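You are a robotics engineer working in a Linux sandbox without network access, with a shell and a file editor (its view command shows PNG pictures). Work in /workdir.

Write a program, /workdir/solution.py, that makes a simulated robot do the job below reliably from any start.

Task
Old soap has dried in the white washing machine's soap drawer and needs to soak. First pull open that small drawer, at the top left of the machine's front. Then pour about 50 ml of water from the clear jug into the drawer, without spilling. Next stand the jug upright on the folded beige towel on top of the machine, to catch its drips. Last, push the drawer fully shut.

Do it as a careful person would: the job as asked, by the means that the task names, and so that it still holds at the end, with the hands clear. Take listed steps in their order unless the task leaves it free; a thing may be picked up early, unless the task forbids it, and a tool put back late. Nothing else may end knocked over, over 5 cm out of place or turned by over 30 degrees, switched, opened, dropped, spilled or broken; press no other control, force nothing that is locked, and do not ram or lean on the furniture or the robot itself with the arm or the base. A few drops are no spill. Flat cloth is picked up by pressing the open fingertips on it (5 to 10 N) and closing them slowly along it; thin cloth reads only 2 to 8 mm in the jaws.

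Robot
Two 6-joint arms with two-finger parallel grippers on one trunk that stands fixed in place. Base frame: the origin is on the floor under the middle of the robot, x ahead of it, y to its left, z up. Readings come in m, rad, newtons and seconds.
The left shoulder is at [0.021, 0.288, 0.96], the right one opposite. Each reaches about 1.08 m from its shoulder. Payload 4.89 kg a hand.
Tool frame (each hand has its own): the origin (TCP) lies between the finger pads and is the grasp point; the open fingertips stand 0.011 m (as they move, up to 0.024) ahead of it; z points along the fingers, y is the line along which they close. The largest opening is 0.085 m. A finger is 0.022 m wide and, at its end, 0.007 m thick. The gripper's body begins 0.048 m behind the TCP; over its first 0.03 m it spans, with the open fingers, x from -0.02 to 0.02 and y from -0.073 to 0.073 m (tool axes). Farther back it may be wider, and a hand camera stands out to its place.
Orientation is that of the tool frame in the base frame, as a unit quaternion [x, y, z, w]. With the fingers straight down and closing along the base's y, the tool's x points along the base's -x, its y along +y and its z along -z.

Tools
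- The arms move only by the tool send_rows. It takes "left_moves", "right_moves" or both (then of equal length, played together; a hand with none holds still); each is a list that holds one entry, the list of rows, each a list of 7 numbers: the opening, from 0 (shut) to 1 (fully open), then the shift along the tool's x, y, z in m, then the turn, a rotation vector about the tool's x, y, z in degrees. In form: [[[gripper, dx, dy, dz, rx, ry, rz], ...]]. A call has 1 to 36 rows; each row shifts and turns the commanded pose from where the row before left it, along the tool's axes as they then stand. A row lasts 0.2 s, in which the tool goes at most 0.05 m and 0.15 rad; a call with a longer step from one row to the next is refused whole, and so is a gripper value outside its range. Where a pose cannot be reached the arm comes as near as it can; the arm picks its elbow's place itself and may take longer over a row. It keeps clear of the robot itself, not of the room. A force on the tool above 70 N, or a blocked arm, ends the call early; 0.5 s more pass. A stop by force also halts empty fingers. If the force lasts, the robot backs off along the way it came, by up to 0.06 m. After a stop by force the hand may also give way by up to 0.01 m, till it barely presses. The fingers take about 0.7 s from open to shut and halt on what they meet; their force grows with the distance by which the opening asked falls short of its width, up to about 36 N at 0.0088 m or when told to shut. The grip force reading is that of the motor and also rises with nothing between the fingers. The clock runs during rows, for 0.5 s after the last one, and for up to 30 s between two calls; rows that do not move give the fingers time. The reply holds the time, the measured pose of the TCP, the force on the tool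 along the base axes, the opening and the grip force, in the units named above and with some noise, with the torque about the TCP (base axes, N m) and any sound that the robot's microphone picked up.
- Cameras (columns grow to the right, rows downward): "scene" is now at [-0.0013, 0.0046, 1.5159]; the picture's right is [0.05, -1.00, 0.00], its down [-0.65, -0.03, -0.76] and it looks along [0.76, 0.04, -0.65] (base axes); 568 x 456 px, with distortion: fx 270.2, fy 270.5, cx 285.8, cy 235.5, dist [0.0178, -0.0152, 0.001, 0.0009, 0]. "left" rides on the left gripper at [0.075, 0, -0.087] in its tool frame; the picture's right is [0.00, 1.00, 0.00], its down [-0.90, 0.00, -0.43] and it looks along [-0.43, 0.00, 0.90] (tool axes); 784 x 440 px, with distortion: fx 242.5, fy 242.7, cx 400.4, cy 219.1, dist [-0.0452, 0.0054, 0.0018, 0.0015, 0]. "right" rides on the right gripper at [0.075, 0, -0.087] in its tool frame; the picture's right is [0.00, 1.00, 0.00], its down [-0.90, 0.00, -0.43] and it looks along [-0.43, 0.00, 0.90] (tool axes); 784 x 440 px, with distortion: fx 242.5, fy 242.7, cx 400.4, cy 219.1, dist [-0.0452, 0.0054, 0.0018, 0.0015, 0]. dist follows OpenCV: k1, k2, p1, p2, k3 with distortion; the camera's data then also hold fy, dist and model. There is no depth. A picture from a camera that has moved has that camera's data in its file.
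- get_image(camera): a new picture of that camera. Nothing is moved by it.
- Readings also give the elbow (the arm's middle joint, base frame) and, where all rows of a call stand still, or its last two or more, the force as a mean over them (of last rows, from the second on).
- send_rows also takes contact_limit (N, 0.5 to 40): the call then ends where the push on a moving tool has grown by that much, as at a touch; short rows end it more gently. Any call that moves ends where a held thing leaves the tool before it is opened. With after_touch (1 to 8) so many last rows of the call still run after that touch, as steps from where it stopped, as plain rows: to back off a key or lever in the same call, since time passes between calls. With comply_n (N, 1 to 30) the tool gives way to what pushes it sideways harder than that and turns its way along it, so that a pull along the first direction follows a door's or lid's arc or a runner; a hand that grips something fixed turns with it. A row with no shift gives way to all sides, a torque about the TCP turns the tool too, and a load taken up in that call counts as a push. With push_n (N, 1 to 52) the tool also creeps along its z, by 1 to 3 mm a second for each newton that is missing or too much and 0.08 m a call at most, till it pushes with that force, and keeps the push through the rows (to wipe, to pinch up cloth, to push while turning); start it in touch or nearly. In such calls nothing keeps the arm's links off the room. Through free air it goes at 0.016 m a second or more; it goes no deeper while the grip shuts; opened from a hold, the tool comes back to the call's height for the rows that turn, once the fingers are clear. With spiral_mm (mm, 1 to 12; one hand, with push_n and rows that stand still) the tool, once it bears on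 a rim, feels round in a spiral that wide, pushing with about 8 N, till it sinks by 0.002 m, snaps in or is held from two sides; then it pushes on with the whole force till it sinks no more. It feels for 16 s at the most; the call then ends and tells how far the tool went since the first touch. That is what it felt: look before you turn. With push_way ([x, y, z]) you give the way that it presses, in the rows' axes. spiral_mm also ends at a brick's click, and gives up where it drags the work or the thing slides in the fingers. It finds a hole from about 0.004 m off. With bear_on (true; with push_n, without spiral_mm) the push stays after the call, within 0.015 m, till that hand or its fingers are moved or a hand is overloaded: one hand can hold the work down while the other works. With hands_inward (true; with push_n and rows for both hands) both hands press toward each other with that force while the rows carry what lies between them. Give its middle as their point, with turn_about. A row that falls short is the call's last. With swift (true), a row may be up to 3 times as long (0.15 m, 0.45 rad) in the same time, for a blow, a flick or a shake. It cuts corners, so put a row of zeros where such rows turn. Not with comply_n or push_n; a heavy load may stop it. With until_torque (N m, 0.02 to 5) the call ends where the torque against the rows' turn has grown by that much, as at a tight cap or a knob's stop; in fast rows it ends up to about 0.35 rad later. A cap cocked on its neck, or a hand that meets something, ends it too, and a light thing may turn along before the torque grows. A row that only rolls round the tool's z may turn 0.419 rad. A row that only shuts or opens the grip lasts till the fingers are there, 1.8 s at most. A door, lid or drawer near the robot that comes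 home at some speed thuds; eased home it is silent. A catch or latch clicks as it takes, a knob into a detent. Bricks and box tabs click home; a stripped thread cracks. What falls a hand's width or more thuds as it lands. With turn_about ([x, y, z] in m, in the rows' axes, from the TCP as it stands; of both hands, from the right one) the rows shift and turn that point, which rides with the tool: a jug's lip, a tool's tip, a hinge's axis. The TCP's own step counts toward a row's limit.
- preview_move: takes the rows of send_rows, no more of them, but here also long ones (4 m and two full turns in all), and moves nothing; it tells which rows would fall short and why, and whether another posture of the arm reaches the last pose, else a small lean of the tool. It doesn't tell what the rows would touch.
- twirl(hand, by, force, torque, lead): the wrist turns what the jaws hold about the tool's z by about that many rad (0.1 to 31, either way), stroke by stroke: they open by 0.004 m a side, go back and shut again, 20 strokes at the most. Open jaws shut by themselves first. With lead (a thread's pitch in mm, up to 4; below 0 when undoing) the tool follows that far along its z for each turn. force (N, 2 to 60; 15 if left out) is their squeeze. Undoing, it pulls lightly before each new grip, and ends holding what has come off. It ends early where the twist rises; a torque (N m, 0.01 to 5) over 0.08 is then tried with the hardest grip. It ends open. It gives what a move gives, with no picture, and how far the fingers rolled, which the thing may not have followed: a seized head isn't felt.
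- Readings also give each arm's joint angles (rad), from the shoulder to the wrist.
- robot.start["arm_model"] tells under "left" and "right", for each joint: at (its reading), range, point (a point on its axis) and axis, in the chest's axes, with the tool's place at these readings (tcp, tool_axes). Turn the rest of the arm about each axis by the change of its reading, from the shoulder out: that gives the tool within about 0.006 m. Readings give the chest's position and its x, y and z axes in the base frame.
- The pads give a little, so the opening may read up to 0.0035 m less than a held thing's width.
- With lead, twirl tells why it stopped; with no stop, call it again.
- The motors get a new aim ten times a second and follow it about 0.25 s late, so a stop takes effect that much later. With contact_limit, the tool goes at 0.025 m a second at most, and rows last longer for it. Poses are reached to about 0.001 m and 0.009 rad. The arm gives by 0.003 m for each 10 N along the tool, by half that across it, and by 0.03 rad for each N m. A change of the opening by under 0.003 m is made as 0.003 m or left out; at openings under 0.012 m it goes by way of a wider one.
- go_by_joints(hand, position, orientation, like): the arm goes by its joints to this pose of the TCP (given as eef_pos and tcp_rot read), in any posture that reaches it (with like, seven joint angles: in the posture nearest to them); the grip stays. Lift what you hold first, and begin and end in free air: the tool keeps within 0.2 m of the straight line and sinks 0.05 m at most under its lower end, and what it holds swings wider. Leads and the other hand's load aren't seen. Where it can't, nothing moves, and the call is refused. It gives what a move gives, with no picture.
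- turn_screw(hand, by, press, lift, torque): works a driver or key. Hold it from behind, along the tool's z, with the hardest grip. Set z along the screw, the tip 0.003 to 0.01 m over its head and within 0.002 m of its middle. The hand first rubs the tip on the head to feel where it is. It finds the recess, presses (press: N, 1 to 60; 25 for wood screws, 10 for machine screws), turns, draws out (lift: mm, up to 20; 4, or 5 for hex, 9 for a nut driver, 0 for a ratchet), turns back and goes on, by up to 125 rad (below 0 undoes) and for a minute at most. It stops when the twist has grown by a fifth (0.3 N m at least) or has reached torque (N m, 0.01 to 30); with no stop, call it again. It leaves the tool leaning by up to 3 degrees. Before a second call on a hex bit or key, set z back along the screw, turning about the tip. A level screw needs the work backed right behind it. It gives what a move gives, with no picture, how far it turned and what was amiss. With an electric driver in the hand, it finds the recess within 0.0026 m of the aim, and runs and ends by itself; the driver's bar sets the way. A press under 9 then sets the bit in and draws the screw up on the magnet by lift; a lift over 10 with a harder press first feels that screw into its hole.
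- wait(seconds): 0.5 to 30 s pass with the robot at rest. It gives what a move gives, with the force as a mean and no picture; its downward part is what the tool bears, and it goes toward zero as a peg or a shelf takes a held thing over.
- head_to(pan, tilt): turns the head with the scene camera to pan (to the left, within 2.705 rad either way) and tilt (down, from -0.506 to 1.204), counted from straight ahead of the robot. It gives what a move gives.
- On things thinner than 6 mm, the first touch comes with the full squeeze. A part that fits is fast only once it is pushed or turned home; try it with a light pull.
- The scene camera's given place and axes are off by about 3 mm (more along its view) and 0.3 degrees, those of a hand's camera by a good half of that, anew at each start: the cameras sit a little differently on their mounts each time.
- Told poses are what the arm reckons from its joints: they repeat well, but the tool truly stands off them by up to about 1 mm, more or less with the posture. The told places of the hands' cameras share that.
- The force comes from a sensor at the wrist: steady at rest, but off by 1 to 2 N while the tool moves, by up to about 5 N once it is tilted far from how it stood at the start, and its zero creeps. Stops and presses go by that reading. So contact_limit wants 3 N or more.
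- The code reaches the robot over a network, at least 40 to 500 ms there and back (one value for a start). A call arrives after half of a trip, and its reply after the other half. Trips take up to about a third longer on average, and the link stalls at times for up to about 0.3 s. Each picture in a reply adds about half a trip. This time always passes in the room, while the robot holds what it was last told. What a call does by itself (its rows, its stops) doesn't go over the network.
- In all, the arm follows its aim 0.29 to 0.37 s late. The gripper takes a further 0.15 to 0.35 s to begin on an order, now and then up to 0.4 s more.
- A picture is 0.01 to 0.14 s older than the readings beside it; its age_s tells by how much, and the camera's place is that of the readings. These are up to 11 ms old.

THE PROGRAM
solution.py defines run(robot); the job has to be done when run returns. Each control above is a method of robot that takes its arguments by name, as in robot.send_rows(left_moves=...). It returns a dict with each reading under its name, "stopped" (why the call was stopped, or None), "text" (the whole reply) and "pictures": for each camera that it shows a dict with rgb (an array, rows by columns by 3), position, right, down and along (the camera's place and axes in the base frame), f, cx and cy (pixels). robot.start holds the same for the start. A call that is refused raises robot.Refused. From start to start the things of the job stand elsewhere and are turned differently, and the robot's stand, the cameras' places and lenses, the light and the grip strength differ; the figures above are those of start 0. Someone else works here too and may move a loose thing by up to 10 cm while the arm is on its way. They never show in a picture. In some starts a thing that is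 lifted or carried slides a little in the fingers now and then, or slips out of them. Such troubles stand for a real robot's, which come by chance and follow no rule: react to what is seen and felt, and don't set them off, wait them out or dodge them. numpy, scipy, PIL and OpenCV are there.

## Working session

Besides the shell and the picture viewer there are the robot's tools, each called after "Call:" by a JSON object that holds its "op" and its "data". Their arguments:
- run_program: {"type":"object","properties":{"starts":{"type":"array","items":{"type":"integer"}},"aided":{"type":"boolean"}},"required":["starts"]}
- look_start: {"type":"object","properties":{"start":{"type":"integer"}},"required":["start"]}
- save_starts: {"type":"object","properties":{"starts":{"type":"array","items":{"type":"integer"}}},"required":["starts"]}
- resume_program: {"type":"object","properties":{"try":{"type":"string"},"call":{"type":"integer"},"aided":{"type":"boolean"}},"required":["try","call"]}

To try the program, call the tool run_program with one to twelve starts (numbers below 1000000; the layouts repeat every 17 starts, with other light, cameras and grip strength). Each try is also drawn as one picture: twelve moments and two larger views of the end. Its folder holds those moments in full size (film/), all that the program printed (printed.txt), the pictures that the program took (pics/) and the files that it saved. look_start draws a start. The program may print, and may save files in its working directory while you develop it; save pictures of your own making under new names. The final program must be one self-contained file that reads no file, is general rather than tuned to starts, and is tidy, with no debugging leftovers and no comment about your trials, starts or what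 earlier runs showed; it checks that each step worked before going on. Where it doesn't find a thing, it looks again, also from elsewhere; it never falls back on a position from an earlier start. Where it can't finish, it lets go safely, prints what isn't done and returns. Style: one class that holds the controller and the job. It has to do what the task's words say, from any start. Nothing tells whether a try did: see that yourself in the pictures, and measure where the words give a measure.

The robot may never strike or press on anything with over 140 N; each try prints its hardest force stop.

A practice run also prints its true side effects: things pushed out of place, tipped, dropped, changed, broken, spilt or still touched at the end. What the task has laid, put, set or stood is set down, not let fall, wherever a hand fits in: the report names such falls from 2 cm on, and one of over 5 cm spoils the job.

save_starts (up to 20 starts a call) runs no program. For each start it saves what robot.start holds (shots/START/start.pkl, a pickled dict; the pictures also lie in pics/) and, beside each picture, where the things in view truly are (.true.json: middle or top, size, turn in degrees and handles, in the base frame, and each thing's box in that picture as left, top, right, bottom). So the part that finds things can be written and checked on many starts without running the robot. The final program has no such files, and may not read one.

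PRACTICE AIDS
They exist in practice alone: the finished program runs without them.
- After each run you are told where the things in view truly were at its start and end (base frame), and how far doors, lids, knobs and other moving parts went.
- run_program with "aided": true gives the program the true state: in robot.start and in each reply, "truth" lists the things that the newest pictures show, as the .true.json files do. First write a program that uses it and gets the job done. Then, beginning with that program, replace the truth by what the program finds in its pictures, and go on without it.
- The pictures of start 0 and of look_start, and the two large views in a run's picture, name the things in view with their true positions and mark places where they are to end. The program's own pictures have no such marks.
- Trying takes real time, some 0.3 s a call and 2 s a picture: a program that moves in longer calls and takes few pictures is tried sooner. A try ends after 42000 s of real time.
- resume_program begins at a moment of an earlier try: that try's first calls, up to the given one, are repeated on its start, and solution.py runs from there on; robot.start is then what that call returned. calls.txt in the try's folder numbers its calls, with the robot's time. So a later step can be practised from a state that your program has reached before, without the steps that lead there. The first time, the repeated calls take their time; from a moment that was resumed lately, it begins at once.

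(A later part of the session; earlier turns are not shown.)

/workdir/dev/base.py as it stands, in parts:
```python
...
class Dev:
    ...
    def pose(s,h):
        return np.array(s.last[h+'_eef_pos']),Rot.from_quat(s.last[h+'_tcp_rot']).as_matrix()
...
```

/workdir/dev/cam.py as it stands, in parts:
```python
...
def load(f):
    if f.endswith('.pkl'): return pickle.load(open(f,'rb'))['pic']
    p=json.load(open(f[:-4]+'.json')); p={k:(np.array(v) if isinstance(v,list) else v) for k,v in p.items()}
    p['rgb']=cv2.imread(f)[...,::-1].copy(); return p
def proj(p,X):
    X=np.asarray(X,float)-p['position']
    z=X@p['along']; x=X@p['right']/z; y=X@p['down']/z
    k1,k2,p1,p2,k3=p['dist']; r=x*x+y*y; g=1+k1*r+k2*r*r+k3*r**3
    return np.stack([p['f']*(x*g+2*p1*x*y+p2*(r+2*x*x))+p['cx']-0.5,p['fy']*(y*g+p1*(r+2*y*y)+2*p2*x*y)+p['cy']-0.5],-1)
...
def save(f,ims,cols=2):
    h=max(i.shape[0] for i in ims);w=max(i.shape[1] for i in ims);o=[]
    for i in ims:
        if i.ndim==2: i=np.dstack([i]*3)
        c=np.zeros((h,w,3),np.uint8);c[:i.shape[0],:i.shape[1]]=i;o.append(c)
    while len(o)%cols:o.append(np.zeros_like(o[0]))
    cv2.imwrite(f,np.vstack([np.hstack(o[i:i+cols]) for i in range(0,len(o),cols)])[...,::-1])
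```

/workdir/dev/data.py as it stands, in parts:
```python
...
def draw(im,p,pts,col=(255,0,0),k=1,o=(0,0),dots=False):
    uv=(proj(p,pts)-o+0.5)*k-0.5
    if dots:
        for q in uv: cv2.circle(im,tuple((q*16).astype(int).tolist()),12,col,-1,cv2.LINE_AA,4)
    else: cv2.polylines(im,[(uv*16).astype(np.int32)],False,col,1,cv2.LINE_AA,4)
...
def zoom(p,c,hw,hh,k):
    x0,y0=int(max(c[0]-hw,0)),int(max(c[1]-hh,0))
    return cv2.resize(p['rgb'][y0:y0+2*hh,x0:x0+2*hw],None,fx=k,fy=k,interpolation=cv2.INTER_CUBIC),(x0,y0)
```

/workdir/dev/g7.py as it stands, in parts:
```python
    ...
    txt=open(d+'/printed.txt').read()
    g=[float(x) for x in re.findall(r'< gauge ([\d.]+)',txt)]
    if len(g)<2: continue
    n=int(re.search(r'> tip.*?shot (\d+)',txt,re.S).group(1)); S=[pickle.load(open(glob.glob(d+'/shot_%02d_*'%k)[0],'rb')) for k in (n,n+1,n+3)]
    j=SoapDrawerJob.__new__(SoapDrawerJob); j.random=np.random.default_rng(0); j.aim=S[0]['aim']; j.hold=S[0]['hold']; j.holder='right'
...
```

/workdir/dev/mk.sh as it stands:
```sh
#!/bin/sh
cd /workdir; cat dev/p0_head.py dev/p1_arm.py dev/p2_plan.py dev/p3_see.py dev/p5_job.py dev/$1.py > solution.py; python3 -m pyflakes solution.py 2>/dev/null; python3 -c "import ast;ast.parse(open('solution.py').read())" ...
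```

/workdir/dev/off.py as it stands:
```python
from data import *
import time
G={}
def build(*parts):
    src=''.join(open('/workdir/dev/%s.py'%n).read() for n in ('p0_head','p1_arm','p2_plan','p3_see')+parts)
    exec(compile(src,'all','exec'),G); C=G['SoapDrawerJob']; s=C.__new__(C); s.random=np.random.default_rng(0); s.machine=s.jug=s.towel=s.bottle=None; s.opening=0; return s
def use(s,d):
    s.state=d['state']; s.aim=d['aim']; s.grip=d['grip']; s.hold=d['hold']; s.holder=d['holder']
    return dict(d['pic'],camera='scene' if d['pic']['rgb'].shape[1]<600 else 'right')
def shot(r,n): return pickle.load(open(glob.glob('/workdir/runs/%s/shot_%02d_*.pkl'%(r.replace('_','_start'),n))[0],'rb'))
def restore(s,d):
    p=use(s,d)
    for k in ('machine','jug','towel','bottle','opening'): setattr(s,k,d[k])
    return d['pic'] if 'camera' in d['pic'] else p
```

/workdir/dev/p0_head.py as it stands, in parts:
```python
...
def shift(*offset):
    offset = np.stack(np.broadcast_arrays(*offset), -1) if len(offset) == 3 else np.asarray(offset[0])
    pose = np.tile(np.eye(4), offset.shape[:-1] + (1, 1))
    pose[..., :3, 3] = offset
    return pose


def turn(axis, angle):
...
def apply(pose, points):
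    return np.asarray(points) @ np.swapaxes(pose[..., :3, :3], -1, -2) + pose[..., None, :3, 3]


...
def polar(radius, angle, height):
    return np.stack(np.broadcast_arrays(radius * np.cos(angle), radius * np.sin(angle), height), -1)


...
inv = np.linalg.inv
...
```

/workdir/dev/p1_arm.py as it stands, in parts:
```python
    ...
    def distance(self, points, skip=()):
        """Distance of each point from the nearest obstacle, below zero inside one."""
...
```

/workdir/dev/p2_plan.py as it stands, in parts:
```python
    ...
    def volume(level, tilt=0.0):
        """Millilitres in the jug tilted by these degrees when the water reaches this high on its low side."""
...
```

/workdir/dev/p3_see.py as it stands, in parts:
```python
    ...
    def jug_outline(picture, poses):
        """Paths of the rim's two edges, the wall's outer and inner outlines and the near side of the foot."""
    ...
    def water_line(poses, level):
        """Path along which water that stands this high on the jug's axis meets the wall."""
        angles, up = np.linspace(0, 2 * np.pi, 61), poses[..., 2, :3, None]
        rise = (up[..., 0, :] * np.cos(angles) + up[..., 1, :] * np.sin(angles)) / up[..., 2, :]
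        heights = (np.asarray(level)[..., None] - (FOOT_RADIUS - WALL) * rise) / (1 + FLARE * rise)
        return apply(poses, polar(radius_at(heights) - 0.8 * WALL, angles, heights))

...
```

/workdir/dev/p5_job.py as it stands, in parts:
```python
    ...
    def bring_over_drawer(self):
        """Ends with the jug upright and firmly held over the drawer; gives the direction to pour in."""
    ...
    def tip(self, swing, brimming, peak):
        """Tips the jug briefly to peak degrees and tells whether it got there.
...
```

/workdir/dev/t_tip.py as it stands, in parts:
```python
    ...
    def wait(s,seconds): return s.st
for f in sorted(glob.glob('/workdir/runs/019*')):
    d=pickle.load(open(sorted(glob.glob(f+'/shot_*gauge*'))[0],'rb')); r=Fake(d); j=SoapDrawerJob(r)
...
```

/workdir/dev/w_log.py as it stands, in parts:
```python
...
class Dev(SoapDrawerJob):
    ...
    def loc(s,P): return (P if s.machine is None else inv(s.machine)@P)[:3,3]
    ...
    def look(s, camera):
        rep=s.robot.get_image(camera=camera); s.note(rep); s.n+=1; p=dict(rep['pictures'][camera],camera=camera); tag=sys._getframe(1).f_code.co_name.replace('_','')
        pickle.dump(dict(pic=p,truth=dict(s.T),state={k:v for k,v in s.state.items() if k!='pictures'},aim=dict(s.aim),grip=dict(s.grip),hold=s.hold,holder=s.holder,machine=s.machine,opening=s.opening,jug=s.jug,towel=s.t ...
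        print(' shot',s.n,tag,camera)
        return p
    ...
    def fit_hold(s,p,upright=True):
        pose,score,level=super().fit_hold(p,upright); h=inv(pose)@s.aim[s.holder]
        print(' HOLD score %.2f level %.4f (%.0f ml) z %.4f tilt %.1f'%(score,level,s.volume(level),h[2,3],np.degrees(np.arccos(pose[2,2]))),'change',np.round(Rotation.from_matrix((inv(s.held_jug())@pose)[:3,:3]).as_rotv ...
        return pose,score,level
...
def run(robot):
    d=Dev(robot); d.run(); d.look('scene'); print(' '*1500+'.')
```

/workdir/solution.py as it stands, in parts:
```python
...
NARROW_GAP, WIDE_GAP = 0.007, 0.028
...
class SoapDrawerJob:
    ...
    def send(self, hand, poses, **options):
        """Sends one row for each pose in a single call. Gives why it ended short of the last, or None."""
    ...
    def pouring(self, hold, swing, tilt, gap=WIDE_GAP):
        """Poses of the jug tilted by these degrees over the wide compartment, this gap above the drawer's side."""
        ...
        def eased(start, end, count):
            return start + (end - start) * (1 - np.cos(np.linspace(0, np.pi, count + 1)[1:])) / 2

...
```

View /tmp/z.png

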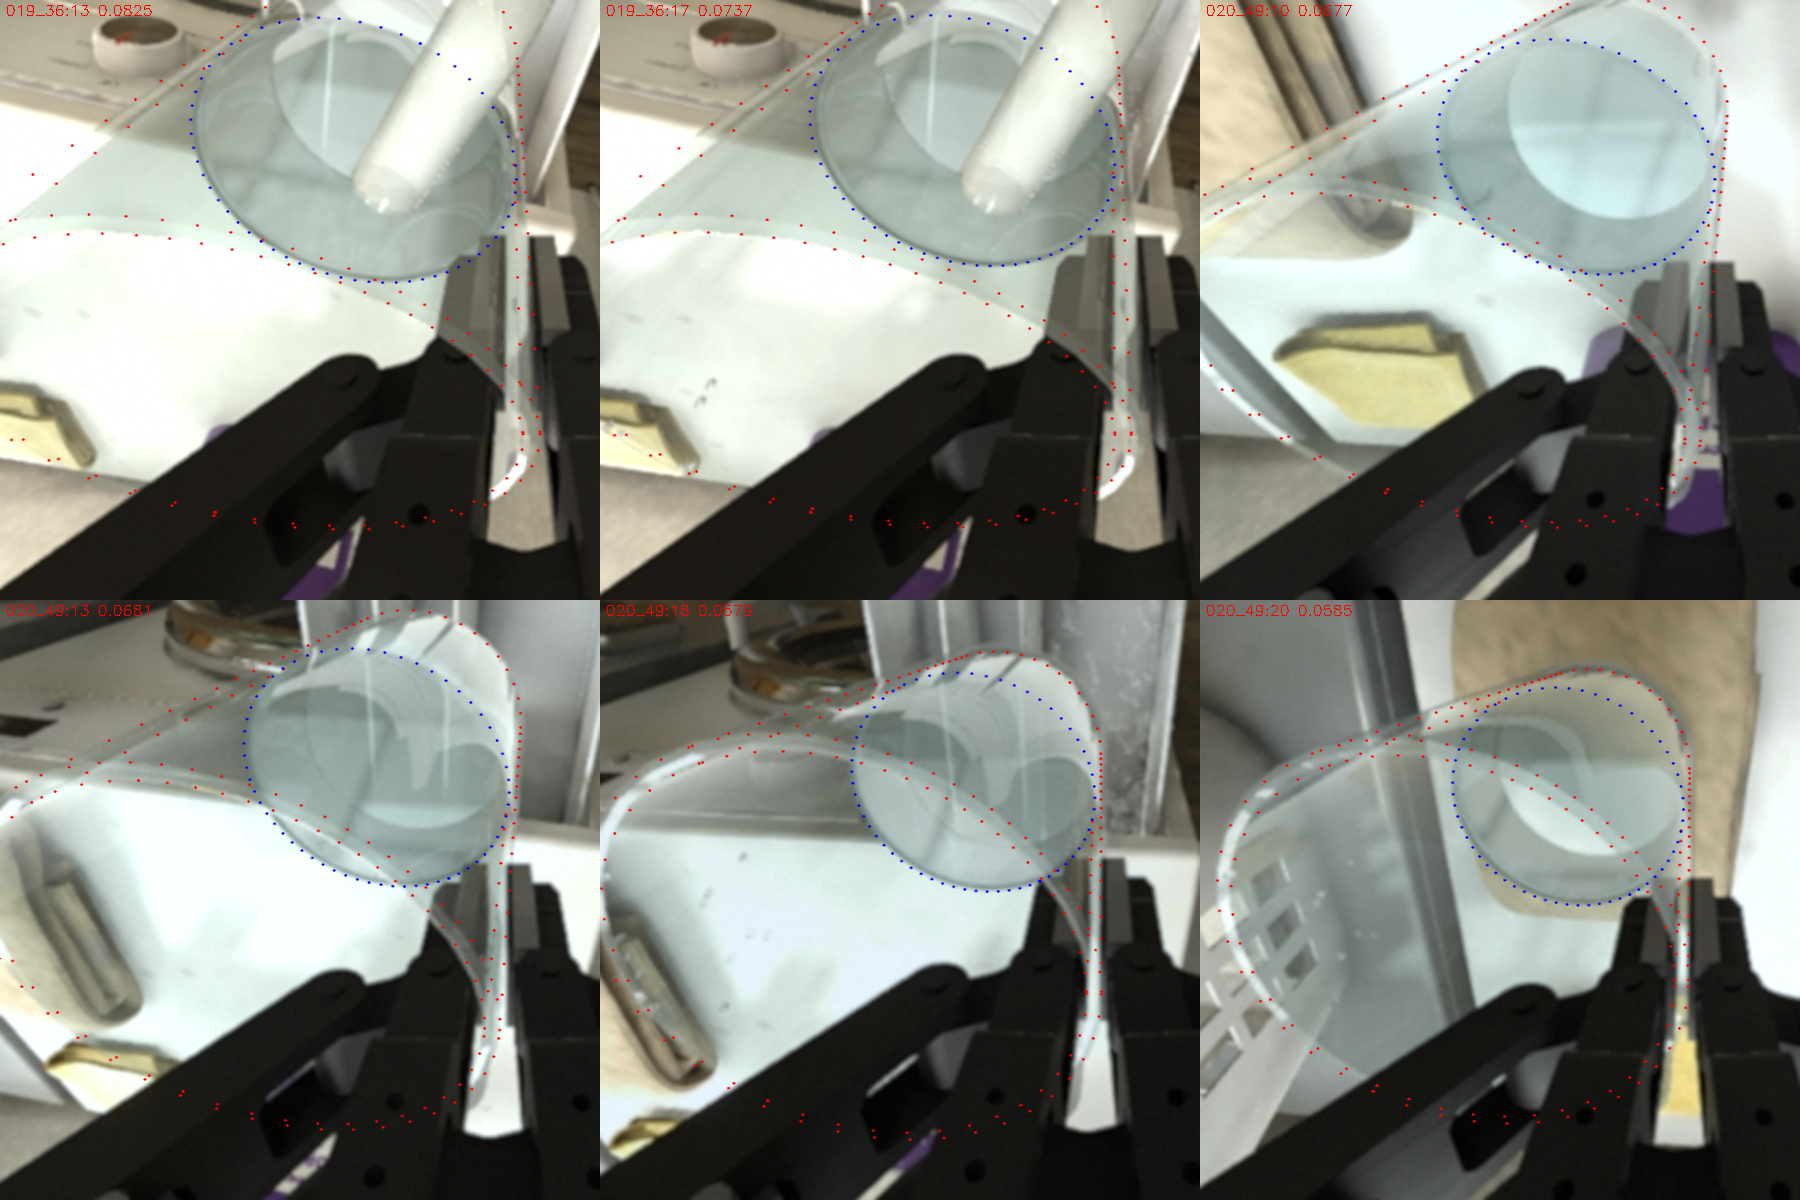

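```bash
cd /workdir; ls runs | cut -d_ -f1 | uniq -c | tr '\n' ' '; echo; grep -l -E "after_slip|left the tool|leaves the tool|slipped" runs/*/printed.txt; grep -h -o -E "stopped in row [0-9]+ \([a-z]+ hand\): .{25}" runs/*/printed.txt | sed -E 's/row [0-9]+//' | sort | uniq -c; cat dev/w_exp.py | cut -c1-220; for d in runs/013_* runs/014_*; do echo -n "${d##*/}: "; grep -E "^< gauge|^> tip|PULSE|EXP" $d/printed.txt | sed -E 's/([0-9]+\.[0-9])[0-9]+/\1/' | tr '\n' ';' | cut -c1-220; echo; done
```

```text
      1 002       1 003       1 004       1 005       1 006       1 007       1 008       3 009      12 010       1 011       1 012      12 013      12 014       1 015       1 016       1 017       1 018      12 019       6 020 
runs/010_start27/printed.txt
runs/013_start31/printed.txt
      3 stopped in  (left hand): the force on the tool cha
    190 stopped in  (right hand): the force on the tool cha
      1 stopped in  (right hand): the force on the tool pas
      2 stopped in  (right hand): the held thing left the t

import pickle, time, sys
np.set_printoptions(precision=4, suppress=True, linewidth=200)
class Dev(SoapDrawerJob):
    def __init__(s, robot):
        super().__init__(robot); s.T={}; s.n=0; s.t0=time.time(); s.note(robot.start)
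    def note(s, rep):
        for t in rep.get('truth') or []: s.T[t['name']]=t
    def loc(s,P): return (P if s.machine is None else inv(s.machine)@P)[:3,3]
    def play(s, hand, poses, **kw):
        try: r=super().play(hand, poses, **kw)
        finally:
            st=s.state; print('  %s t%.1f w%.0f n%d'%(hand[0],st['time'],time.time()-s.t0,len(poses)), s.loc(s.measured(hand)), 'F',st[hand+'_contact_force'],'w',st[hand+'_width'],kw or '',(st['stopped'] or '')[:70],[l f
        return r
    def look(s, camera):
        rep=s.robot.get_image(camera=camera); s.note(rep); s.n+=1; p=dict(rep['pictures'][camera],camera=camera); tag=sys._getframe(1).f_code.co_name.replace('_','')
        pickle.dump(dict(pic=p,truth=dict(s.T),state={k:v for k,v in s.state.items() if k!='pictures'},aim=dict(s.aim),grip=dict(s.grip),hold=s.hold,holder=s.holder,machine=s.machine,opening=s.opening,jug=s.jug,towel=s.t
        print(' shot',s.n,tag,camera)
        return p
    def weight(s,hand):
        w=super().weight(hand); print('  weight %.2f (%.2f)'%(w,w-s.empty_weight),'grip',s.state[hand+'_grasp_force']); return w
    def fit_hold(s,p,upright=True):
        pose,score,level=super().fit_hold(p,upright); h=inv(pose)@s.aim[s.holder]
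        print(' HOLD score %.2f level %.4f (%.0f ml) z %.4f tilt %.1f'%(score,level,s.volume(level),h[2,3],np.degrees(np.arccos(pose[2,2]))),'change',np.round(Rotation.from_matrix((inv(s.held_jug())@pose)[:3,:3]).as_rotv
        return pose,score,level
    def fit_jug(s,p,g,r):
        pose,score=super().fit_jug(p,g,r); j=s.T.get('water jug'); e=''
        if j: e=(pose-shift(*j['centre'][:2],j['foot_top_z'][0])@turn(2,np.radians(j['yaw']))@shift(0.024,0,0))[:3,3]
        print(' JUG %.2f'%score,s.loc(pose),'err',e); return pose,score
    def seen_opening(s,p):
        o=super().seen_opening(p); print(' OPENING %.3f'%o,s.T.get('washing machine soap drawer',{}).get('now')); return o
    def see_towel(s,ps):
        r=super().see_towel(ps); t=s.T.get('folded hand towel')
        print(' TOWEL',r,s.towel is not None and (s.loc(s.towel),t and s.towel[:2,3]-t['centre'][:2])); return r
def wrap(name):
    def f(s,*a):
        print('>',name,*[np.round(x,1) for x in a if np.isscalar(x) and not isinstance(x,str)]); r=getattr(SoapDrawerJob,name)(s,*a)
        if np.isscalar(r): print('<',name,r)
        return r
    setattr(Dev,name,f)
for n in 'survey find_jug open_drawer pull_by_grip pull_by_wall shut_drawer take set_down after_slip put_aside fetch bring_over_drawer gauge tip hover_over_towel stands_on_towel let_go'.split(): wrap(n)
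VAR={252.2:(-0.057,0.035,0.010,2.9,5),304.4:(-0.057,0.035,0.010,2.9,5),242.3:(-0.057,0.06,0.007,2.9,5),241.9:(-0.057,0.06,0.007,2.9,5),282.9:(-0.057,0.06,0.007,2.9,5),
     287.6:(-0.085,0.06,0.007,2.9,5),250.7:(-0.085,0.06,0.007,2.9,5),289.2:(-0.057,0.066,0.005,2.9,5),251.4:(-0.057,0.066,0.005,2.9,5),
     239.9:(-0.057,0.06,0.007,1.7,20),267.4:(-0.057,0.06,0.007,1.7,20),256.0:(-0.057,0.06,0.007,4.2,1)}
def run(robot):
    global NARROW_GAP
    x,y,NARROW_GAP,ex,nh=VAR[round(robot.start['pictures']['scene']['f'],1)]; LIP[:]=x,y
    print('VARIANT',x,y,NARROW_GAP,ex,nh)
    d=Dev(robot); d.get_ready(); d.open_drawer(); swing=d.bring_over_drawer()
    d.travel('left',d.machine@d.viewpoint([-0.057,0.09,0.82],0.33,20,-55)); d.aim['left']=d.rest_pose('left')
    eased=lambda a,b,n:a+(b-a)*(1-np.cos(np.linspace(0,np.pi,n+1)[1:]))/2
    def tilt(hold,a,g=WIDE_GAP,**o): return d.play('right',d.pouring(hold,swing,np.array(a),np.array(g))@hold,**o)
    v=d.gauge(); d.look('left')
    for k in range(2):
        pause=d.brimming_tilt(v)-8; peak=d.brimming_tilt(v-50)+ex
        if tilt(d.hold,eased(0,pause,22),contact_limit=10): break
        pose,score,_=d.fit_hold(d.look('right'),upright=False); hold=inv(pose)@d.aim['right'] if score>0.38 else d.hold
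        d.slide('right',d.pouring(hold,swing,pause,NARROW_GAP)@hold,stride=0.008,spin=0.03,eased=True,contact_limit=6)
        if k==0:
            d.look('left')
            tilt(hold,[*eased(pause,peak,7),*[peak]*nh,*eased(2*peak,0,46)[23:]],np.interp(range(30+nh),[7+nh,11+nh],[NARROW_GAP,WIDE_GAP]))
        else:
            peak-=0.5; tilt(hold,eased(pause,peak,7),NARROW_GAP); d.look('left')
            for i in range(2):
                peak+=1; tilt(hold,[peak] if nh<10 else np.linspace(peak-1,peak,6),NARROW_GAP); d.look('left')
            tilt(hold,eased(2*peak,0,46)[23:],np.interp(range(23),[0,4],[NARROW_GAP,WIDE_GAP]))
        w=d.gauge(); print('POURED %.0f peak %.1f'%(v-w,peak)); v=w; d.look('left')
    print('.'*1500)
013_start19: < gauge 529.3;> tip 0 58.9 64.0;< gauge 488.7;

013_start20: < gauge 548.8;> tip 0 58.1 63.2;< gauge 464.1;

013_start21: < gauge 568.3;> tip 0 57.3 62.4;< gauge 523.5;

013_start22: < gauge 428.7;> tip 0 63.1 68.2;< gauge 387.7;

013_start23: < gauge 465.8;> tip 0 61.5 66.6;< gauge 425.5;

013_start24: 
013_start25: < gauge 517.4;> tip 0 59.4 64.5;< gauge 480.3;> tip 0 60.9 65.0;< gauge 454.5;

013_start26: < gauge 568.7;> tip 0 57.3 62.4;

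013_start27: < gauge 537.9;> tip 0 58.6 63.6;< gauge 499.8;> tip 0 60.1 64.1;< gauge 480.4;

013_start28: < gauge 501.7;> tip 0 60.1 65.1;< gauge 459.0;

013_start29: < gauge 579.1;> tip 0 56.8 61.9;< gauge 543.1;> tip 0 58.3 62.5;< gauge 528.0;

013_start31: < gauge 601.5;> tip 0 55.8 61.0;< gauge 556.8;

014_start1: < gauge 516.2;< gauge 470.2;< gauge 374.3;

014_start10: < gauge 476.6;< gauge 435.4;< gauge 356.2;

014_start11: < gauge 506.2;

014_start13: < gauge 496.8;< gauge 452.6;< gauge 338.2;

014_start14: < gauge 421.6;< gauge 377.6;< gauge 297.6;

014_start15: < gauge 476.0;< gauge 410.9;< gauge 326.5;

014_start16: < gauge 484.6;< gauge 430.2;< gauge 357.4;

014_start3: < gauge 551.3;< gauge 502.0;< gauge 409.1;

014_start5: < gauge 497.7;< gauge 453.7;< gauge 367.6;

014_start6: < gauge 554.3;< gauge 506.4;< gauge 418.0;

014_start8: < gauge 534.1;< gauge 493.0;< gauge 387.4;

014_start9: < gauge 425.1;< gauge 379.7;< gauge 301.2;
```

```bash
cd /workdir/dev; cat > g8.py <<'EOF'
from off import *
s=build('p5_job'); ims=[]
for r in sorted(glob.glob('/workdir/runs/019*')+glob.glob('/workdir/runs/020*')):
    txt=open(r+'/printed.txt').read(); g=[float(x) for x in re.findall(r'< gauge ([\d.]+)',txt)]
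    n=int(re.search(r'> tip.*?shot (\d+)',txt,re.S).group(1)); d=pickle.load(open(glob.glob(r+'/shot_%02d_*'%n)[0],'rb')); p=restore(s,d)
    pose0,sc0,_=s.fit_hold(p,False); s.hold=inv(pose0)@s.aim['right']; pose,sc,lv=s.fit_hold(p,True)
    t=np.arccos(pose[2,2]); F=G['FLARE']; low=(lv+0.0458*np.tan(t))/(1-F*np.tan(t))
    print(r[-2:],'dose %.0f full %.0f tilted %.0f (%+.0f) sc %.2f/%.2f dtilt %.2f'%(g[0]-g[1],g[0],s.volume(low,np.degrees(t)),s.volume(low,np.degrees(t))-g[0],sc,sc0,np.degrees(t-np.arccos(pose0[2,2]))),flush=True)
    if r[-2:] in('34','36','43','45','49','51'):
        c=proj(p,apply(pose,[[0,0,0.13]]))[0]; im,o=zoom(p,c,150,120,2)
        draw(im,p,s.water_line(pose,lv),col=(0,0,255),k=2,o=o,dots=True); cv2.putText(im,r[-2:],(5,15),0,0.5,(255,0,0),1); ims.append(cv2.copyMakeBorder(im,0,480-im.shape[0],0,600-im.shape[1],0))
save('/tmp/z.png',ims,3)
EOF
OMP_NUM_THREADS=1 python3 g8.py
```

```text
34 dose 55 full 569 tilted 557 (-12) sc 0.57/0.64 dtilt 0.09
35 dose 48 full 564 tilted 557 (-7) sc 0.67/0.65 dtilt 0.01
36 dose 64 full 546 tilted 584 (+37) sc 0.54/0.65 dtilt -0.00
37 dose 44 full 433 tilted 432 (-1) sc 0.62/0.64 dtilt -0.00
38 dose 45 full 432 tilted 421 (-11) sc 0.55/0.59 dtilt 0.06
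39 dose 42 full 491 tilted 486 (-4) sc 0.60/0.62 dtilt 0.02
40 dose 46 full 518 tilted 486 (-31) sc 0.50/0.57 dtilt 0.01
41 dose 52 full 472 tilted 533 (+61) sc 0.51/0.60 dtilt -0.45
42 dose 48 full 565 tilted 577 (+12) sc 0.56/0.64 dtilt -0.01
43 dose 49 full 416 tilted 506 (+89) sc 0.50/0.61 dtilt 0.01
44 dose 48 full 492 tilted 484 (-9) sc 0.50/0.60 dtilt 0.78
45 dose 29 full 458 tilted 464 (+6) sc 0.54/0.57 dtilt -0.01
46 dose 49 full 495 tilted 490 (-6) sc 0.50/0.57 dtilt -0.01
47 dose 43 full 502 tilted 499 (-3) sc 0.59/0.58 dtilt -0.01
48 dose 51 full 431 tilted 426 (-5) sc 0.53/0.62 dtilt -0.01
49 dose 73 full 443 tilted 440 (-3) sc 0.64/0.66 dtilt -0.01
50 dose 45 full 516 tilted 556 (+40) sc 0.52/0.62 dtilt 0.05
51 dose 50 full 562 tilted 558 (-5) sc 0.64/0.62 dtilt 0.03
```

```bash
cd /workdir; for d in runs/014_*; do echo -n "${d##*/}: "; grep -E "VARIANT|POURED" $d/printed.txt | tr '\n' ';'; echo; done; for d in runs/010_start27 runs/013_start31; do echo == $d; grep -B14 -A12 -m1 "held thing" $d/printed.txt | sed 's/true tilt.*//' | cut -c1-150; done
```

```text
014_start1: VARIANT -0.057 0.035 0.01 2.9 5;POURED 46 peak 63.7;POURED 96 peak 67.2;
014_start10: VARIANT -0.085 0.06 0.007 2.9 5;POURED 41 peak 65.5;POURED 79 peak 68.7;
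014_start11: VARIANT -0.057 0.06 0.007 4.2 1;
014_start13: VARIANT -0.057 0.066 0.005 2.9 5;POURED 44 peak 64.6;POURED 114 peak 68.0;
014_start14: VARIANT -0.057 0.066 0.005 2.9 5;POURED 44 peak 67.8;POURED 80 peak 71.3;
014_start15: VARIANT -0.057 0.06 0.007 1.7 20;POURED 65 peak 64.3;POURED 84 peak 68.6;
014_start16: VARIANT -0.057 0.06 0.007 1.7 20;POURED 54 peak 63.9;POURED 73 peak 67.8;
014_start3: VARIANT -0.057 0.035 0.01 2.9 5;POURED 49 peak 62.2;POURED 93 peak 65.9;
014_start5: VARIANT -0.057 0.06 0.007 2.9 5;POURED 44 peak 64.5;POURED 86 peak 67.9;
014_start6: VARIANT -0.057 0.06 0.007 2.9 5;POURED 48 peak 62.1;POURED 88 peak 65.7;
014_start8: VARIANT -0.057 0.06 0.007 2.9 5;POURED 41 peak 63.0;POURED 106 peak 66.2;
014_start9: VARIANT -0.085 0.06 0.007 2.9 5;POURED 45 peak 67.7;POURED 79 peak 71.2;
== runs/010_start27
opening 0.1809
  right t54.5 w117 n10 [ 0.2351 -0.1171  1.1056] F [-1.8, -0.7, 0.3] w 0.0851 {}  
  right t57.1 w123 n6 [ 0.2277 -0.1015  1.1048] F [-0.7, -1.5, 0.0] w 0.0851 {}  
  right t59.3 w128 n3 [ 0.2032 -0.0644  1.0584] F [-1.6, -1.3, -0.3] w 0.0387 {}  
moved 0.0
  right t61.2 w132 n1 [ 0.2109 -0.0614  1.0394] F [-1.6, -1.1, 0.0] w 0.0387 {}  
  right t64.2 w138 n2 [ 0.2295 -0.0528  0.9942] F [-1.6, -1.0, 0.3] w 0.0387 {'contact_limit': 4}  
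moved 0.0
  right t65.9 w142 n1 [ 0.2295 -0.0528  0.9944] F [-1.3, -1.2, 0.0] w 0.0387 {}  
  right t69.8 w151 n5 [ 0.23   -0.0531  0.9946] F [-0.3, -1.4, -0.1] w 0.0059 {}  
  right t71.5 w156 n3 [ 0.2295 -0.0528  1.0193] F [-0.9, -1.0, -6.6] w 0.0059 {}  
{'name': 'water jug', 'centre': [0.855, 0.032, 0.955], 'size': [0.155, 0.107, 0.16], 'yaw': 1.0, 'tilt': 1, 'foot_top_z': [0.874, 1.037]} weight 6.760
  right t78.6 w229 n14 [-0.057   0.046   1.0228] F [-0.6, -1.6, -7.2] w 0.0044 {}  
{'name': 'water jug', 'centre': [0.559, 0.134, 0.917], 'size': [0.155, 0.107, 0.16], 'yaw': -24.0, 'tilt': 12, 'foot_top_z': [0.826, 1.008]} weight 6.
  right t85.6 w320 n20 [ 0.1432 -0.3054  1.0758] F [-0.6, -1.5, 0.1] w 0.0 {} stopped in row 19 (right hand): the held thing left the tool; the comm 
Traceback (most recent call last):
  File "solution.py", line 601, in run
    d=Dev(robot); d.run(); d.tag='end'; d.look('scene'); print('.'*1500)
                  ~~~~~^^
  File "solution.py", line 550, in run
    self.stand_on_towel()
    ~~~~~~~~~~~~~~~~~~~^^
  File "solution.py", line 537, in stand_on_towel
== runs/013_start31
```

```bash
cd /workdir; grep -l "held thing" runs/*/printed.txt; for d in $(grep -l "held thing" runs/*/printed.txt | grep -v 010_start27); do echo == $d; grep -B14 -A5 -m1 "held thing" $d | sed 's/true tilt.*//' | cut -c1-150; done; echo; grep -B16 -A8 -m1 "after_slip" runs/013_start31/printed.txt | sed 's/true tilt.*//' | cut -c1-150; echo; grep -E "HOLD|> tip" runs/013_start20/printed.txt | cut -c1-100
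```

```text
runs/010_start27/printed.txt

 shot 8 jugstillthere right
 JUG 0.79 [ 0.0924 -0.0227  0.8543] err [-0.0024  0.0002  0.0043]
  r t64.5 w144 n1 [0.0688 0.0291 1.0439] F [0.6, -0.5, 0.9] w 0.0389   
  r t68.0 w150 n2 [0.083  0.0301 0.9858] F [1.0, 0.3, 0.0] w 0.0389 {'contact_limit': 3.5}  
 shot 9 jugstillthere right
 JUG 0.69 [ 0.0935 -0.0233  0.8526] err [-0.0013 -0.0003  0.0026]
  r t69.8 w155 n1 [0.084  0.0304 0.9856] F [1.2, -0.1, 0.4] w 0.0389   
  weight -0.40 (-0.40) grip 0.1
  r t73.9 w164 n5 [0.0841 0.0304 0.9856] F [1.7, -1.2, 0.9] w 0.0043   
  r t75.8 w169 n4 [0.0842 0.0305 1.004 ] F [1.0, -1.0, -7.6] w 0.0043   
  weight 7.59 (7.99) grip 22.8
 shot 10 checkhold right
 HOLD score 0.66 level 0.0848 (601 ml) z 0.1342 tilt 0.8 change [-0.8  0.2  0. ] foot [ 0.0929 -0.0206  0.8714] 
< take True
  r t80.3 w195 n12 [0.0653 0.0295 1.0061] F [-0.5, -0.1, 0.9] w 0.0076 {'contact_limit': 3.5} stopped in row 3 (right hand): the force on the tool cha
  weight -1.66 (-1.26) grip 23.8
> after_slip
  r t84.0 w211 n5 [0.0655 0.0296 1.0046] F [0.7, -0.1, 0.0] w 0.038   
  r t85.8 w215 n4 [0.0477 0.0268 1.0771] F [0.3, -0.6, 0.3] w 0.038   
> put_aside
> find_jug
  r t87.9 w220 n5 [ 0.0564 -0.0386  1.1025] F [1.0, -0.7, 0.2] w 0.0851   
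 shot 11 lookat right
 JUG 0.85 [ 0.0746 -0.0221  0.8514] err [-0.0004 -0.0022  0.0014]
  r t91.1 w228 n8 [ 0.048  -0.0191  1.1028] F [1.6, -0.9, -0.3] w 0.0851   

 HOLD score 0.67 level 0.0770 (541 ml) z 0.1343 tilt 1.1 change [ 1.1 -0.4 -0. ] foot [0.1503 0.0195
 HOLD score 0.54 level 0.0786 (553 ml) z 0.1333 tilt 1.9 change [-0.7 -1.8  0. ] foot [-0.0572 -0.00
 HOLD score 0.49 level 0.0759 (532 ml) z 0.1305 tilt 0.1 change [-0.  -0.1 -0. ] foot [-0.057  -0.00
 HOLD score 0.49 level 0.0764 (536 ml) z 0.1334 tilt 3.2 change [-0.9  3.2  0. ] foot [-0.0596 -0.00
 HOLD score 0.49 level 0.0764 (536 ml) z 0.1334 tilt 3.2 change [ 0.  0. -0.] foot [-0.0597 -0.0075 
 HOLD score 0.49 level 0.0780 (548 ml) z 0.1353 tilt 2.3 change [ 0.9 -0.8  0. ] foot [-0.058  -0.00
 HOLD score 0.49 level 0.0782 (549 ml) z 0.1355 tilt 2.4 change [-0.3  0.1 -0. ] foot [-0.0581 -0.00
 HOLD score 0.49 level 0.0781 (549 ml) z 0.1355 tilt 2.4 change [ 0.  0. -0.] foot [-0.0582 -0.0065 
> tip 0 58.1 63.2
 HOLD score 0.61 level 0.0810 (571 ml) z 0.1362 tilt 49.0 change [-1.2  0.3 -0. ] foot [-0.0542  0.1
 HOLD score 0.53 level 0.0672 (465 ml) z 0.1349 tilt 2.8 change [-2.  -2.3 -0. ] foot [-0.0468 -0.00
 HOLD score 0.53 level 0.0670 (463 ml) z 0.1348 tilt 2.8 change [-0.1 -0.  -0. ] foot [-0.0468 -0.00
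 HOLD score 0.53 level 0.0670 (464 ml) z 0.1348 tilt 2.8 change [ 0.1 -0.   0. ] foot [-0.0467 -0.00
 HOLD score 0.57 level 0.0721 (502 ml) z 0.1343 tilt 2.9 change [ 1.6  2.5 -0. ] foot [ 0.1488 -0.32
```

```bash
cd /workdir; sed -n 52,72p runs/020_start49/calls.txt; tail -n 25 dev/w_exp2.py | cut -c1-200
```

```text
52 102.3 s get_image
53 106.5 s send_rows
54 110.0 s send_rows
55 114.0 s send_rows
56 114.2 s get_image
57 117.0 s send_rows
58 121.7 s send_rows
59 126.3 s send_rows
60 127.6 s wait
61 128.8 s wait
62 129.1 s get_image
63 131.3 s wait
64 131.6 s get_image
65 133.8 s wait
66 134.0 s get_image
67 136.2 s wait
68 136.4 s get_image
69 141.9 s send_rows
70 146.4 s send_rows
71 150.9 s send_rows
72 155.3 s send_rows
        return pose,score,level
    def fit_jug(s,p,g,r):
        pose,score=super().fit_jug(p,g,r); j=s.T.get('water jug'); e=''
        if j: e=(pose-shift(*j['centre'][:2],j['foot_top_z'][0])@turn(2,np.radians(j['yaw']))@shift(0.024,0,0))[:3,3]
        print(' JUG %.2f'%score,s.loc(pose),'err',e); return pose,score
    def seen_opening(s,p):
        o=super().seen_opening(p); print(' OPENING %.3f'%o,s.T.get('washing machine soap drawer',{}).get('now')); return o
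    def see_towel(s,ps):
        r=super().see_towel(ps); t=s.T.get('folded hand towel')
        print(' TOWEL',r,s.towel is not None and (s.loc(s.towel),t and s.towel[:2,3]-t['centre'][:2])); return r
def wrap(name):
    def f(s,*a):
        print('>',name,*[np.round(x,1) for x in a if np.isscalar(x) and not isinstance(x,str)]); r=getattr(SoapDrawerJob,name)(s,*a)
        if np.isscalar(r): print('<',name,r)
        return r
    setattr(Dev,name,f)
for n in 'survey find_jug open_drawer pull_by_grip pull_by_wall shut_drawer take set_down after_slip put_aside fetch bring_over_drawer gauge tip hover_over_towel stands_on_towel let_go'.split(): wrap(
def run(robot):
    d=Dev(robot); d.machine=np.array([[0.9927665912604959, 0.12006038179605832, 0.0, 0.6406167151095681], [-0.12006038179605832, 0.9927665912604959, 0.0, 0.007365104889233865], [0.0, 0.0, 1.0, 0.0], [
    at=lambda depth: d.machine @ shift(depth, 0, 0.806) @ pointing(60)
    d.slide("right", at(-0.01), stride=0.008, eased=True)
    for force in (10, 20, 30):
        d.slide("right", at(0.025), stride=0.0015, contact_limit=force)
        d.slide("right", at(-0.005), stride=0.005)
    d.slide("right", at(-0.05), shift(0.06 * Z) @ at(-0.06))
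```

```bash
cd /workdir/dev; cp ../solution.py /workdir/dev/good_020.py; python3 - <<'EOF'
import pickle,glob
d=pickle.load(open(glob.glob('/workdir/runs/020_start49/shot_16_*')[0],'rb'))
s=open('w_log.py').read().split('def run(robot):')[0]
s+='def run(robot):\n    d=Dev(robot); d.holder="right"; d.grip["right"]=0; d.opening=0.18; d.empty_weight=%r\n'%d['empty_weight']
for k in 'machine hold towel bottle jug'.split(): s+='    d.%s=np.array(%r)\n'%(k,d[k].tolist())
s+='''    eased=lambda a,b,n:a+(b-a)*(1-np.cos(np.linspace(0,np.pi,n+1)[1:]))/2
    d.look('right')
    tilts = [*eased(54.1, 67.3, 7), *[67.3] * 3]
    d.send("right", d.pouring(d.hold,0,np.array(tilts),NARROW_GAP)@d.hold); print(d.state['text'])
    d.look('right')
'''
open('w_exp2.py','w').write(s)
EOF
./mk.sh w_exp2
```

```text
 1200  6853 62475 solution.py
```

Call:
{"op": "resume_program", "data": {"try": "020_start49", "call": 57, "aided": true}}

```text
start 49: the program ran to its end; ended at 121 s after 3 calls; force stops 0; side effects: water jug tipped; water jug is still touched; picture: runs/021_start49/film.png
truly, at the start (base frame, m): washing machine soap drawer middle [0.673, 0.181, 0.77], slid to 0.0 (shut 0.0, open 0.2); water jug middle [0.775, 0.051, 0.93], turned -146.0 degrees; folded hand towel middle [0.75, -0.169, 0.878], turned -177.0 degrees
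truly, at the end (base frame, m): washing machine soap drawer middle [0.493, 0.171, 0.77], slid to 0.1805 (shut 0.0, open 0.2); water jug middle [0.524, 0.333, 0.861], turned -164.0 degrees; folded hand towel middle [0.75, -0.169, 0.878], turned -177.0 degrees; microwave power dial middle [0.422, 0.749, 1.045], turned to 180.0 degrees (shut 0.0, open 180.0); washing machine program dial middle [0.592, -0.004, 0.776], turned to -0.0 degrees (shut 0.0, open 315.0); microwave timer dial middle [0.422, 0.749, 0.948], turned to -0.0 degrees (shut 0.0, open 300.0); aired towel middle [0.666, 0.782, 1.188], its own corners [[0.675, 0.648, 1.076], [0.669, 0.911, 1.079], [0.659, 0.905, 1.081], [0.669, 0.654, 1.084]], 7% lying open; microwave door middle [0.191, 0.764, 0.992], turned to 0.0 degrees (shut 0.0, open 100.0)
truly, parts that move: washing machine soap drawer slides from 0 (shut) to 200 (open) mm: 0 at the start, 0 to 180.5 on the way, 180.5 at the end; microwave power dial turns from 0 (shut) to 180 (open) degrees: 180 at the start, 180 to 180 on the way, 180 at the end; microwave timer dial turns from 0 (shut) to 300 (open) degrees: -0 at the start, -0 to -0 on the way, -0 at the end; microwave door turns from 0 (shut) to 100 (open) degrees: 0 at the start, 0 to 0 on the way, 0 at the end; washing machine program dial turns from 0 (shut) to 315 (open) degrees: -0 at the start, -0 to -0 on the way, -0 at the end; tumble dryer water tank slides from 0 (shut) to 200 (open) mm: 0 at the start, 0 to 0 on the way, 0 at the end; washing machine door turns from 0 (shut) to 130 (open) degrees: 0 at the start, 0 to 0 on the way, 0 at the end
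 shot 1 run right
time: 120.3
left_eef_pos: [0.3595, 0.5502, 1.2796]
left_tcp_rot: [0.0, 1.0, 0.0, 0.0]
left_contact_force: [0.5, -0.5, 0.4]
left_mean force: [0.55, -0.44, 0.2]
left_moment: [0.07, 0.05, -0.01]
left_width: 0.0852
left_grasp_force: 0.1
left_joint angles: [-0.833, -0.379, 0.0, 1.51, 1.131, 1.571, -0.831]
left_elbow: [-0.0401, 0.2991, 1.355]
right_eef_pos: [0.5035, 0.2911, 0.9216]
right_tcp_rot: [-0.015, 0.837, 0.546, 0.032]
right_contact_force: [1.1, -0.4, -4.0]
right_mean force: [1.2, -0.51, -4.17]
right_moment: [-0.47, 0.13, 0.12]
right_width: 0.0036
right_grasp_force: 22.9
right_joint angles: [0.639, 0.874, 0.0, 1.552, 3.388, 0.777, 1.033]
right_elbow: [0.318, -0.2199, 1.2328]
right joints allow a turn about the tool's z of: [1.92, -4.014]
chest position: [-0.0, 0.0001, 0.9599]
chest axes: [[1.0, 0.0, -0.0001], [0.0, 1.0, -0.0001], [0.0001, 0.0001, 1.0]]
head pan, tilt: [-0.08, 0.752]
 shot 2 run right
```

```bash
cd /workdir/dev; ./mk.sh w_log; cat > g9.py <<'EOF'
from off import *
s=build('p5_job'); ims=[]; turn=G['turn']; inv=np.linalg.inv
def dec(h):
    piv=turn(2,np.arctan2(h[1,3],h[0,3])); T=inv(piv)@h; up=inv(T)[:3,2]; side=np.sign(T[0,1])
    return '%5.1f %5.2f %5.1f r%.1f'%(np.degrees(np.arctan2(-up[0],-up[2])),side*np.degrees(np.arcsin(up[1])),h[2,3]*1e3,np.hypot(*h[:2,3])*1e3)
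for r,n in (('020_49',15),('021_49',1),('021_49',2)):
    d=shot(r,n); p=restore(s,d)
    for k in range(3):
        pose,sc,_=s.fit_hold(p,False); print(r,n,'%.3f'%sc,dec(inv(pose)@s.aim['right']),'tilt %.2f'%np.degrees(np.arccos(pose[2,2])),d['truth'].get('water jug') if k==0 else '')
    c=proj(p,apply(pose,[[0,0,0.13]]))[0]; im,o=zoom(p,c,160,140,2)
    for path in s.jug_outline(p,pose): draw(im,p,path,k=2,o=o,dots=True)
    ims.append(cv2.copyMakeBorder(im,0,560-im.shape[0],0,640-im.shape[1],0))
save('/tmp/z.png',ims,3)
EOF
OMP_NUM_THREADS=1 python3 g9.py
```

```text
 1190  6758 61058 solution.py
020_49 15 0.661   5.2 -0.98 142.0 r53.5 tilt 50.48 None
020_49 15 0.662   5.2 -0.98 142.0 r53.5 tilt 50.48 
020_49 15 0.662   5.2 -0.98 142.0 r53.5 tilt 50.48 
021_49 1 0.695   4.9 -0.92 141.8 r53.3 tilt 54.11 {'name': 'water jug', 'centre': [0.525, 0.338, 0.845], 'size': [0.155, 0.107, 0.16], 'yaw': -158.0, 'tilt': 54, 'foot_top_z': [0.728, 0.961]}
021_49 1 0.695   4.9 -0.92 141.8 r53.3 tilt 54.11 
021_49 1 0.695   4.9 -0.92 141.8 r53.3 tilt 54.11 
021_49 2 0.609   4.6  0.24 144.1 r54.6 tilt 65.98 {'name': 'water jug', 'centre': [0.524, 0.333, 0.861], 'size': [0.155, 0.107, 0.16], 'yaw': -164.0, 'tilt': 67, 'foot_top_z': [0.751, 0.97]}
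021_49 2 0.609   4.6  0.24 144.2 r54.6 tilt 65.99 
021_49 2 0.609   4.6  0.24 144.2 r54.6 tilt 65.98 
```

```bash
cd /workdir/dev; python3 - <<'EOF'
s=open('w_log.py').read().split('def run(robot):')[0]
s+='''
class Test(Dev):
    def wrong(s,name,lo,hi):
        P=getattr(s,name)
        for _ in range(500):
            Q=shift(polar(s.rng.uniform(lo,hi),s.rng.uniform(0,7),0))@P; l=s.loc(Q)
            if 0.09<l[0]<0.45 and -0.41<l[1]<0.05 and s.distance(Q[None,:3,3]+0.03*Z,('machine','drawer','dial','jug',name))[0]>0.06: break
        print('INJECT',name,(Q-P)[:2,3]); setattr(s,name,Q)
    def find_jug(s):
        if s.mode==3: s.mode=None; s.wrong('jug',0.08,0.1)
        super().find_jug()
        if s.mode==0: s.mode=None; s.wrong('jug',0.06,0.1)
        if s.mode==2: s.mode=None; s.wrong('jug',0.015,0.05)
    def jug_still_there(s,hand):
        r=super().jug_still_there(hand)
        if s.mode==1: s.mode=None; s.wrong('jug',0.02,0.1)
        return r
    def pour(s):
        s.bring_over_drawer(); s.wrong('towel',0.06,0.1)
def run(robot):
    d=Test(robot); d.rng=np.random.default_rng(int(robot.start['pictures']['scene']['f']*100)); d.mode=[0,1,1,2,3][d.rng.integers(5)]; print('MODE',d.mode); d.run(); print(' '*1500+'.')
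'''
open('w_test.py','w').write(s)
EOF
./mk.sh w_test
```

```text
 1209  6808 62016 solution.py
```

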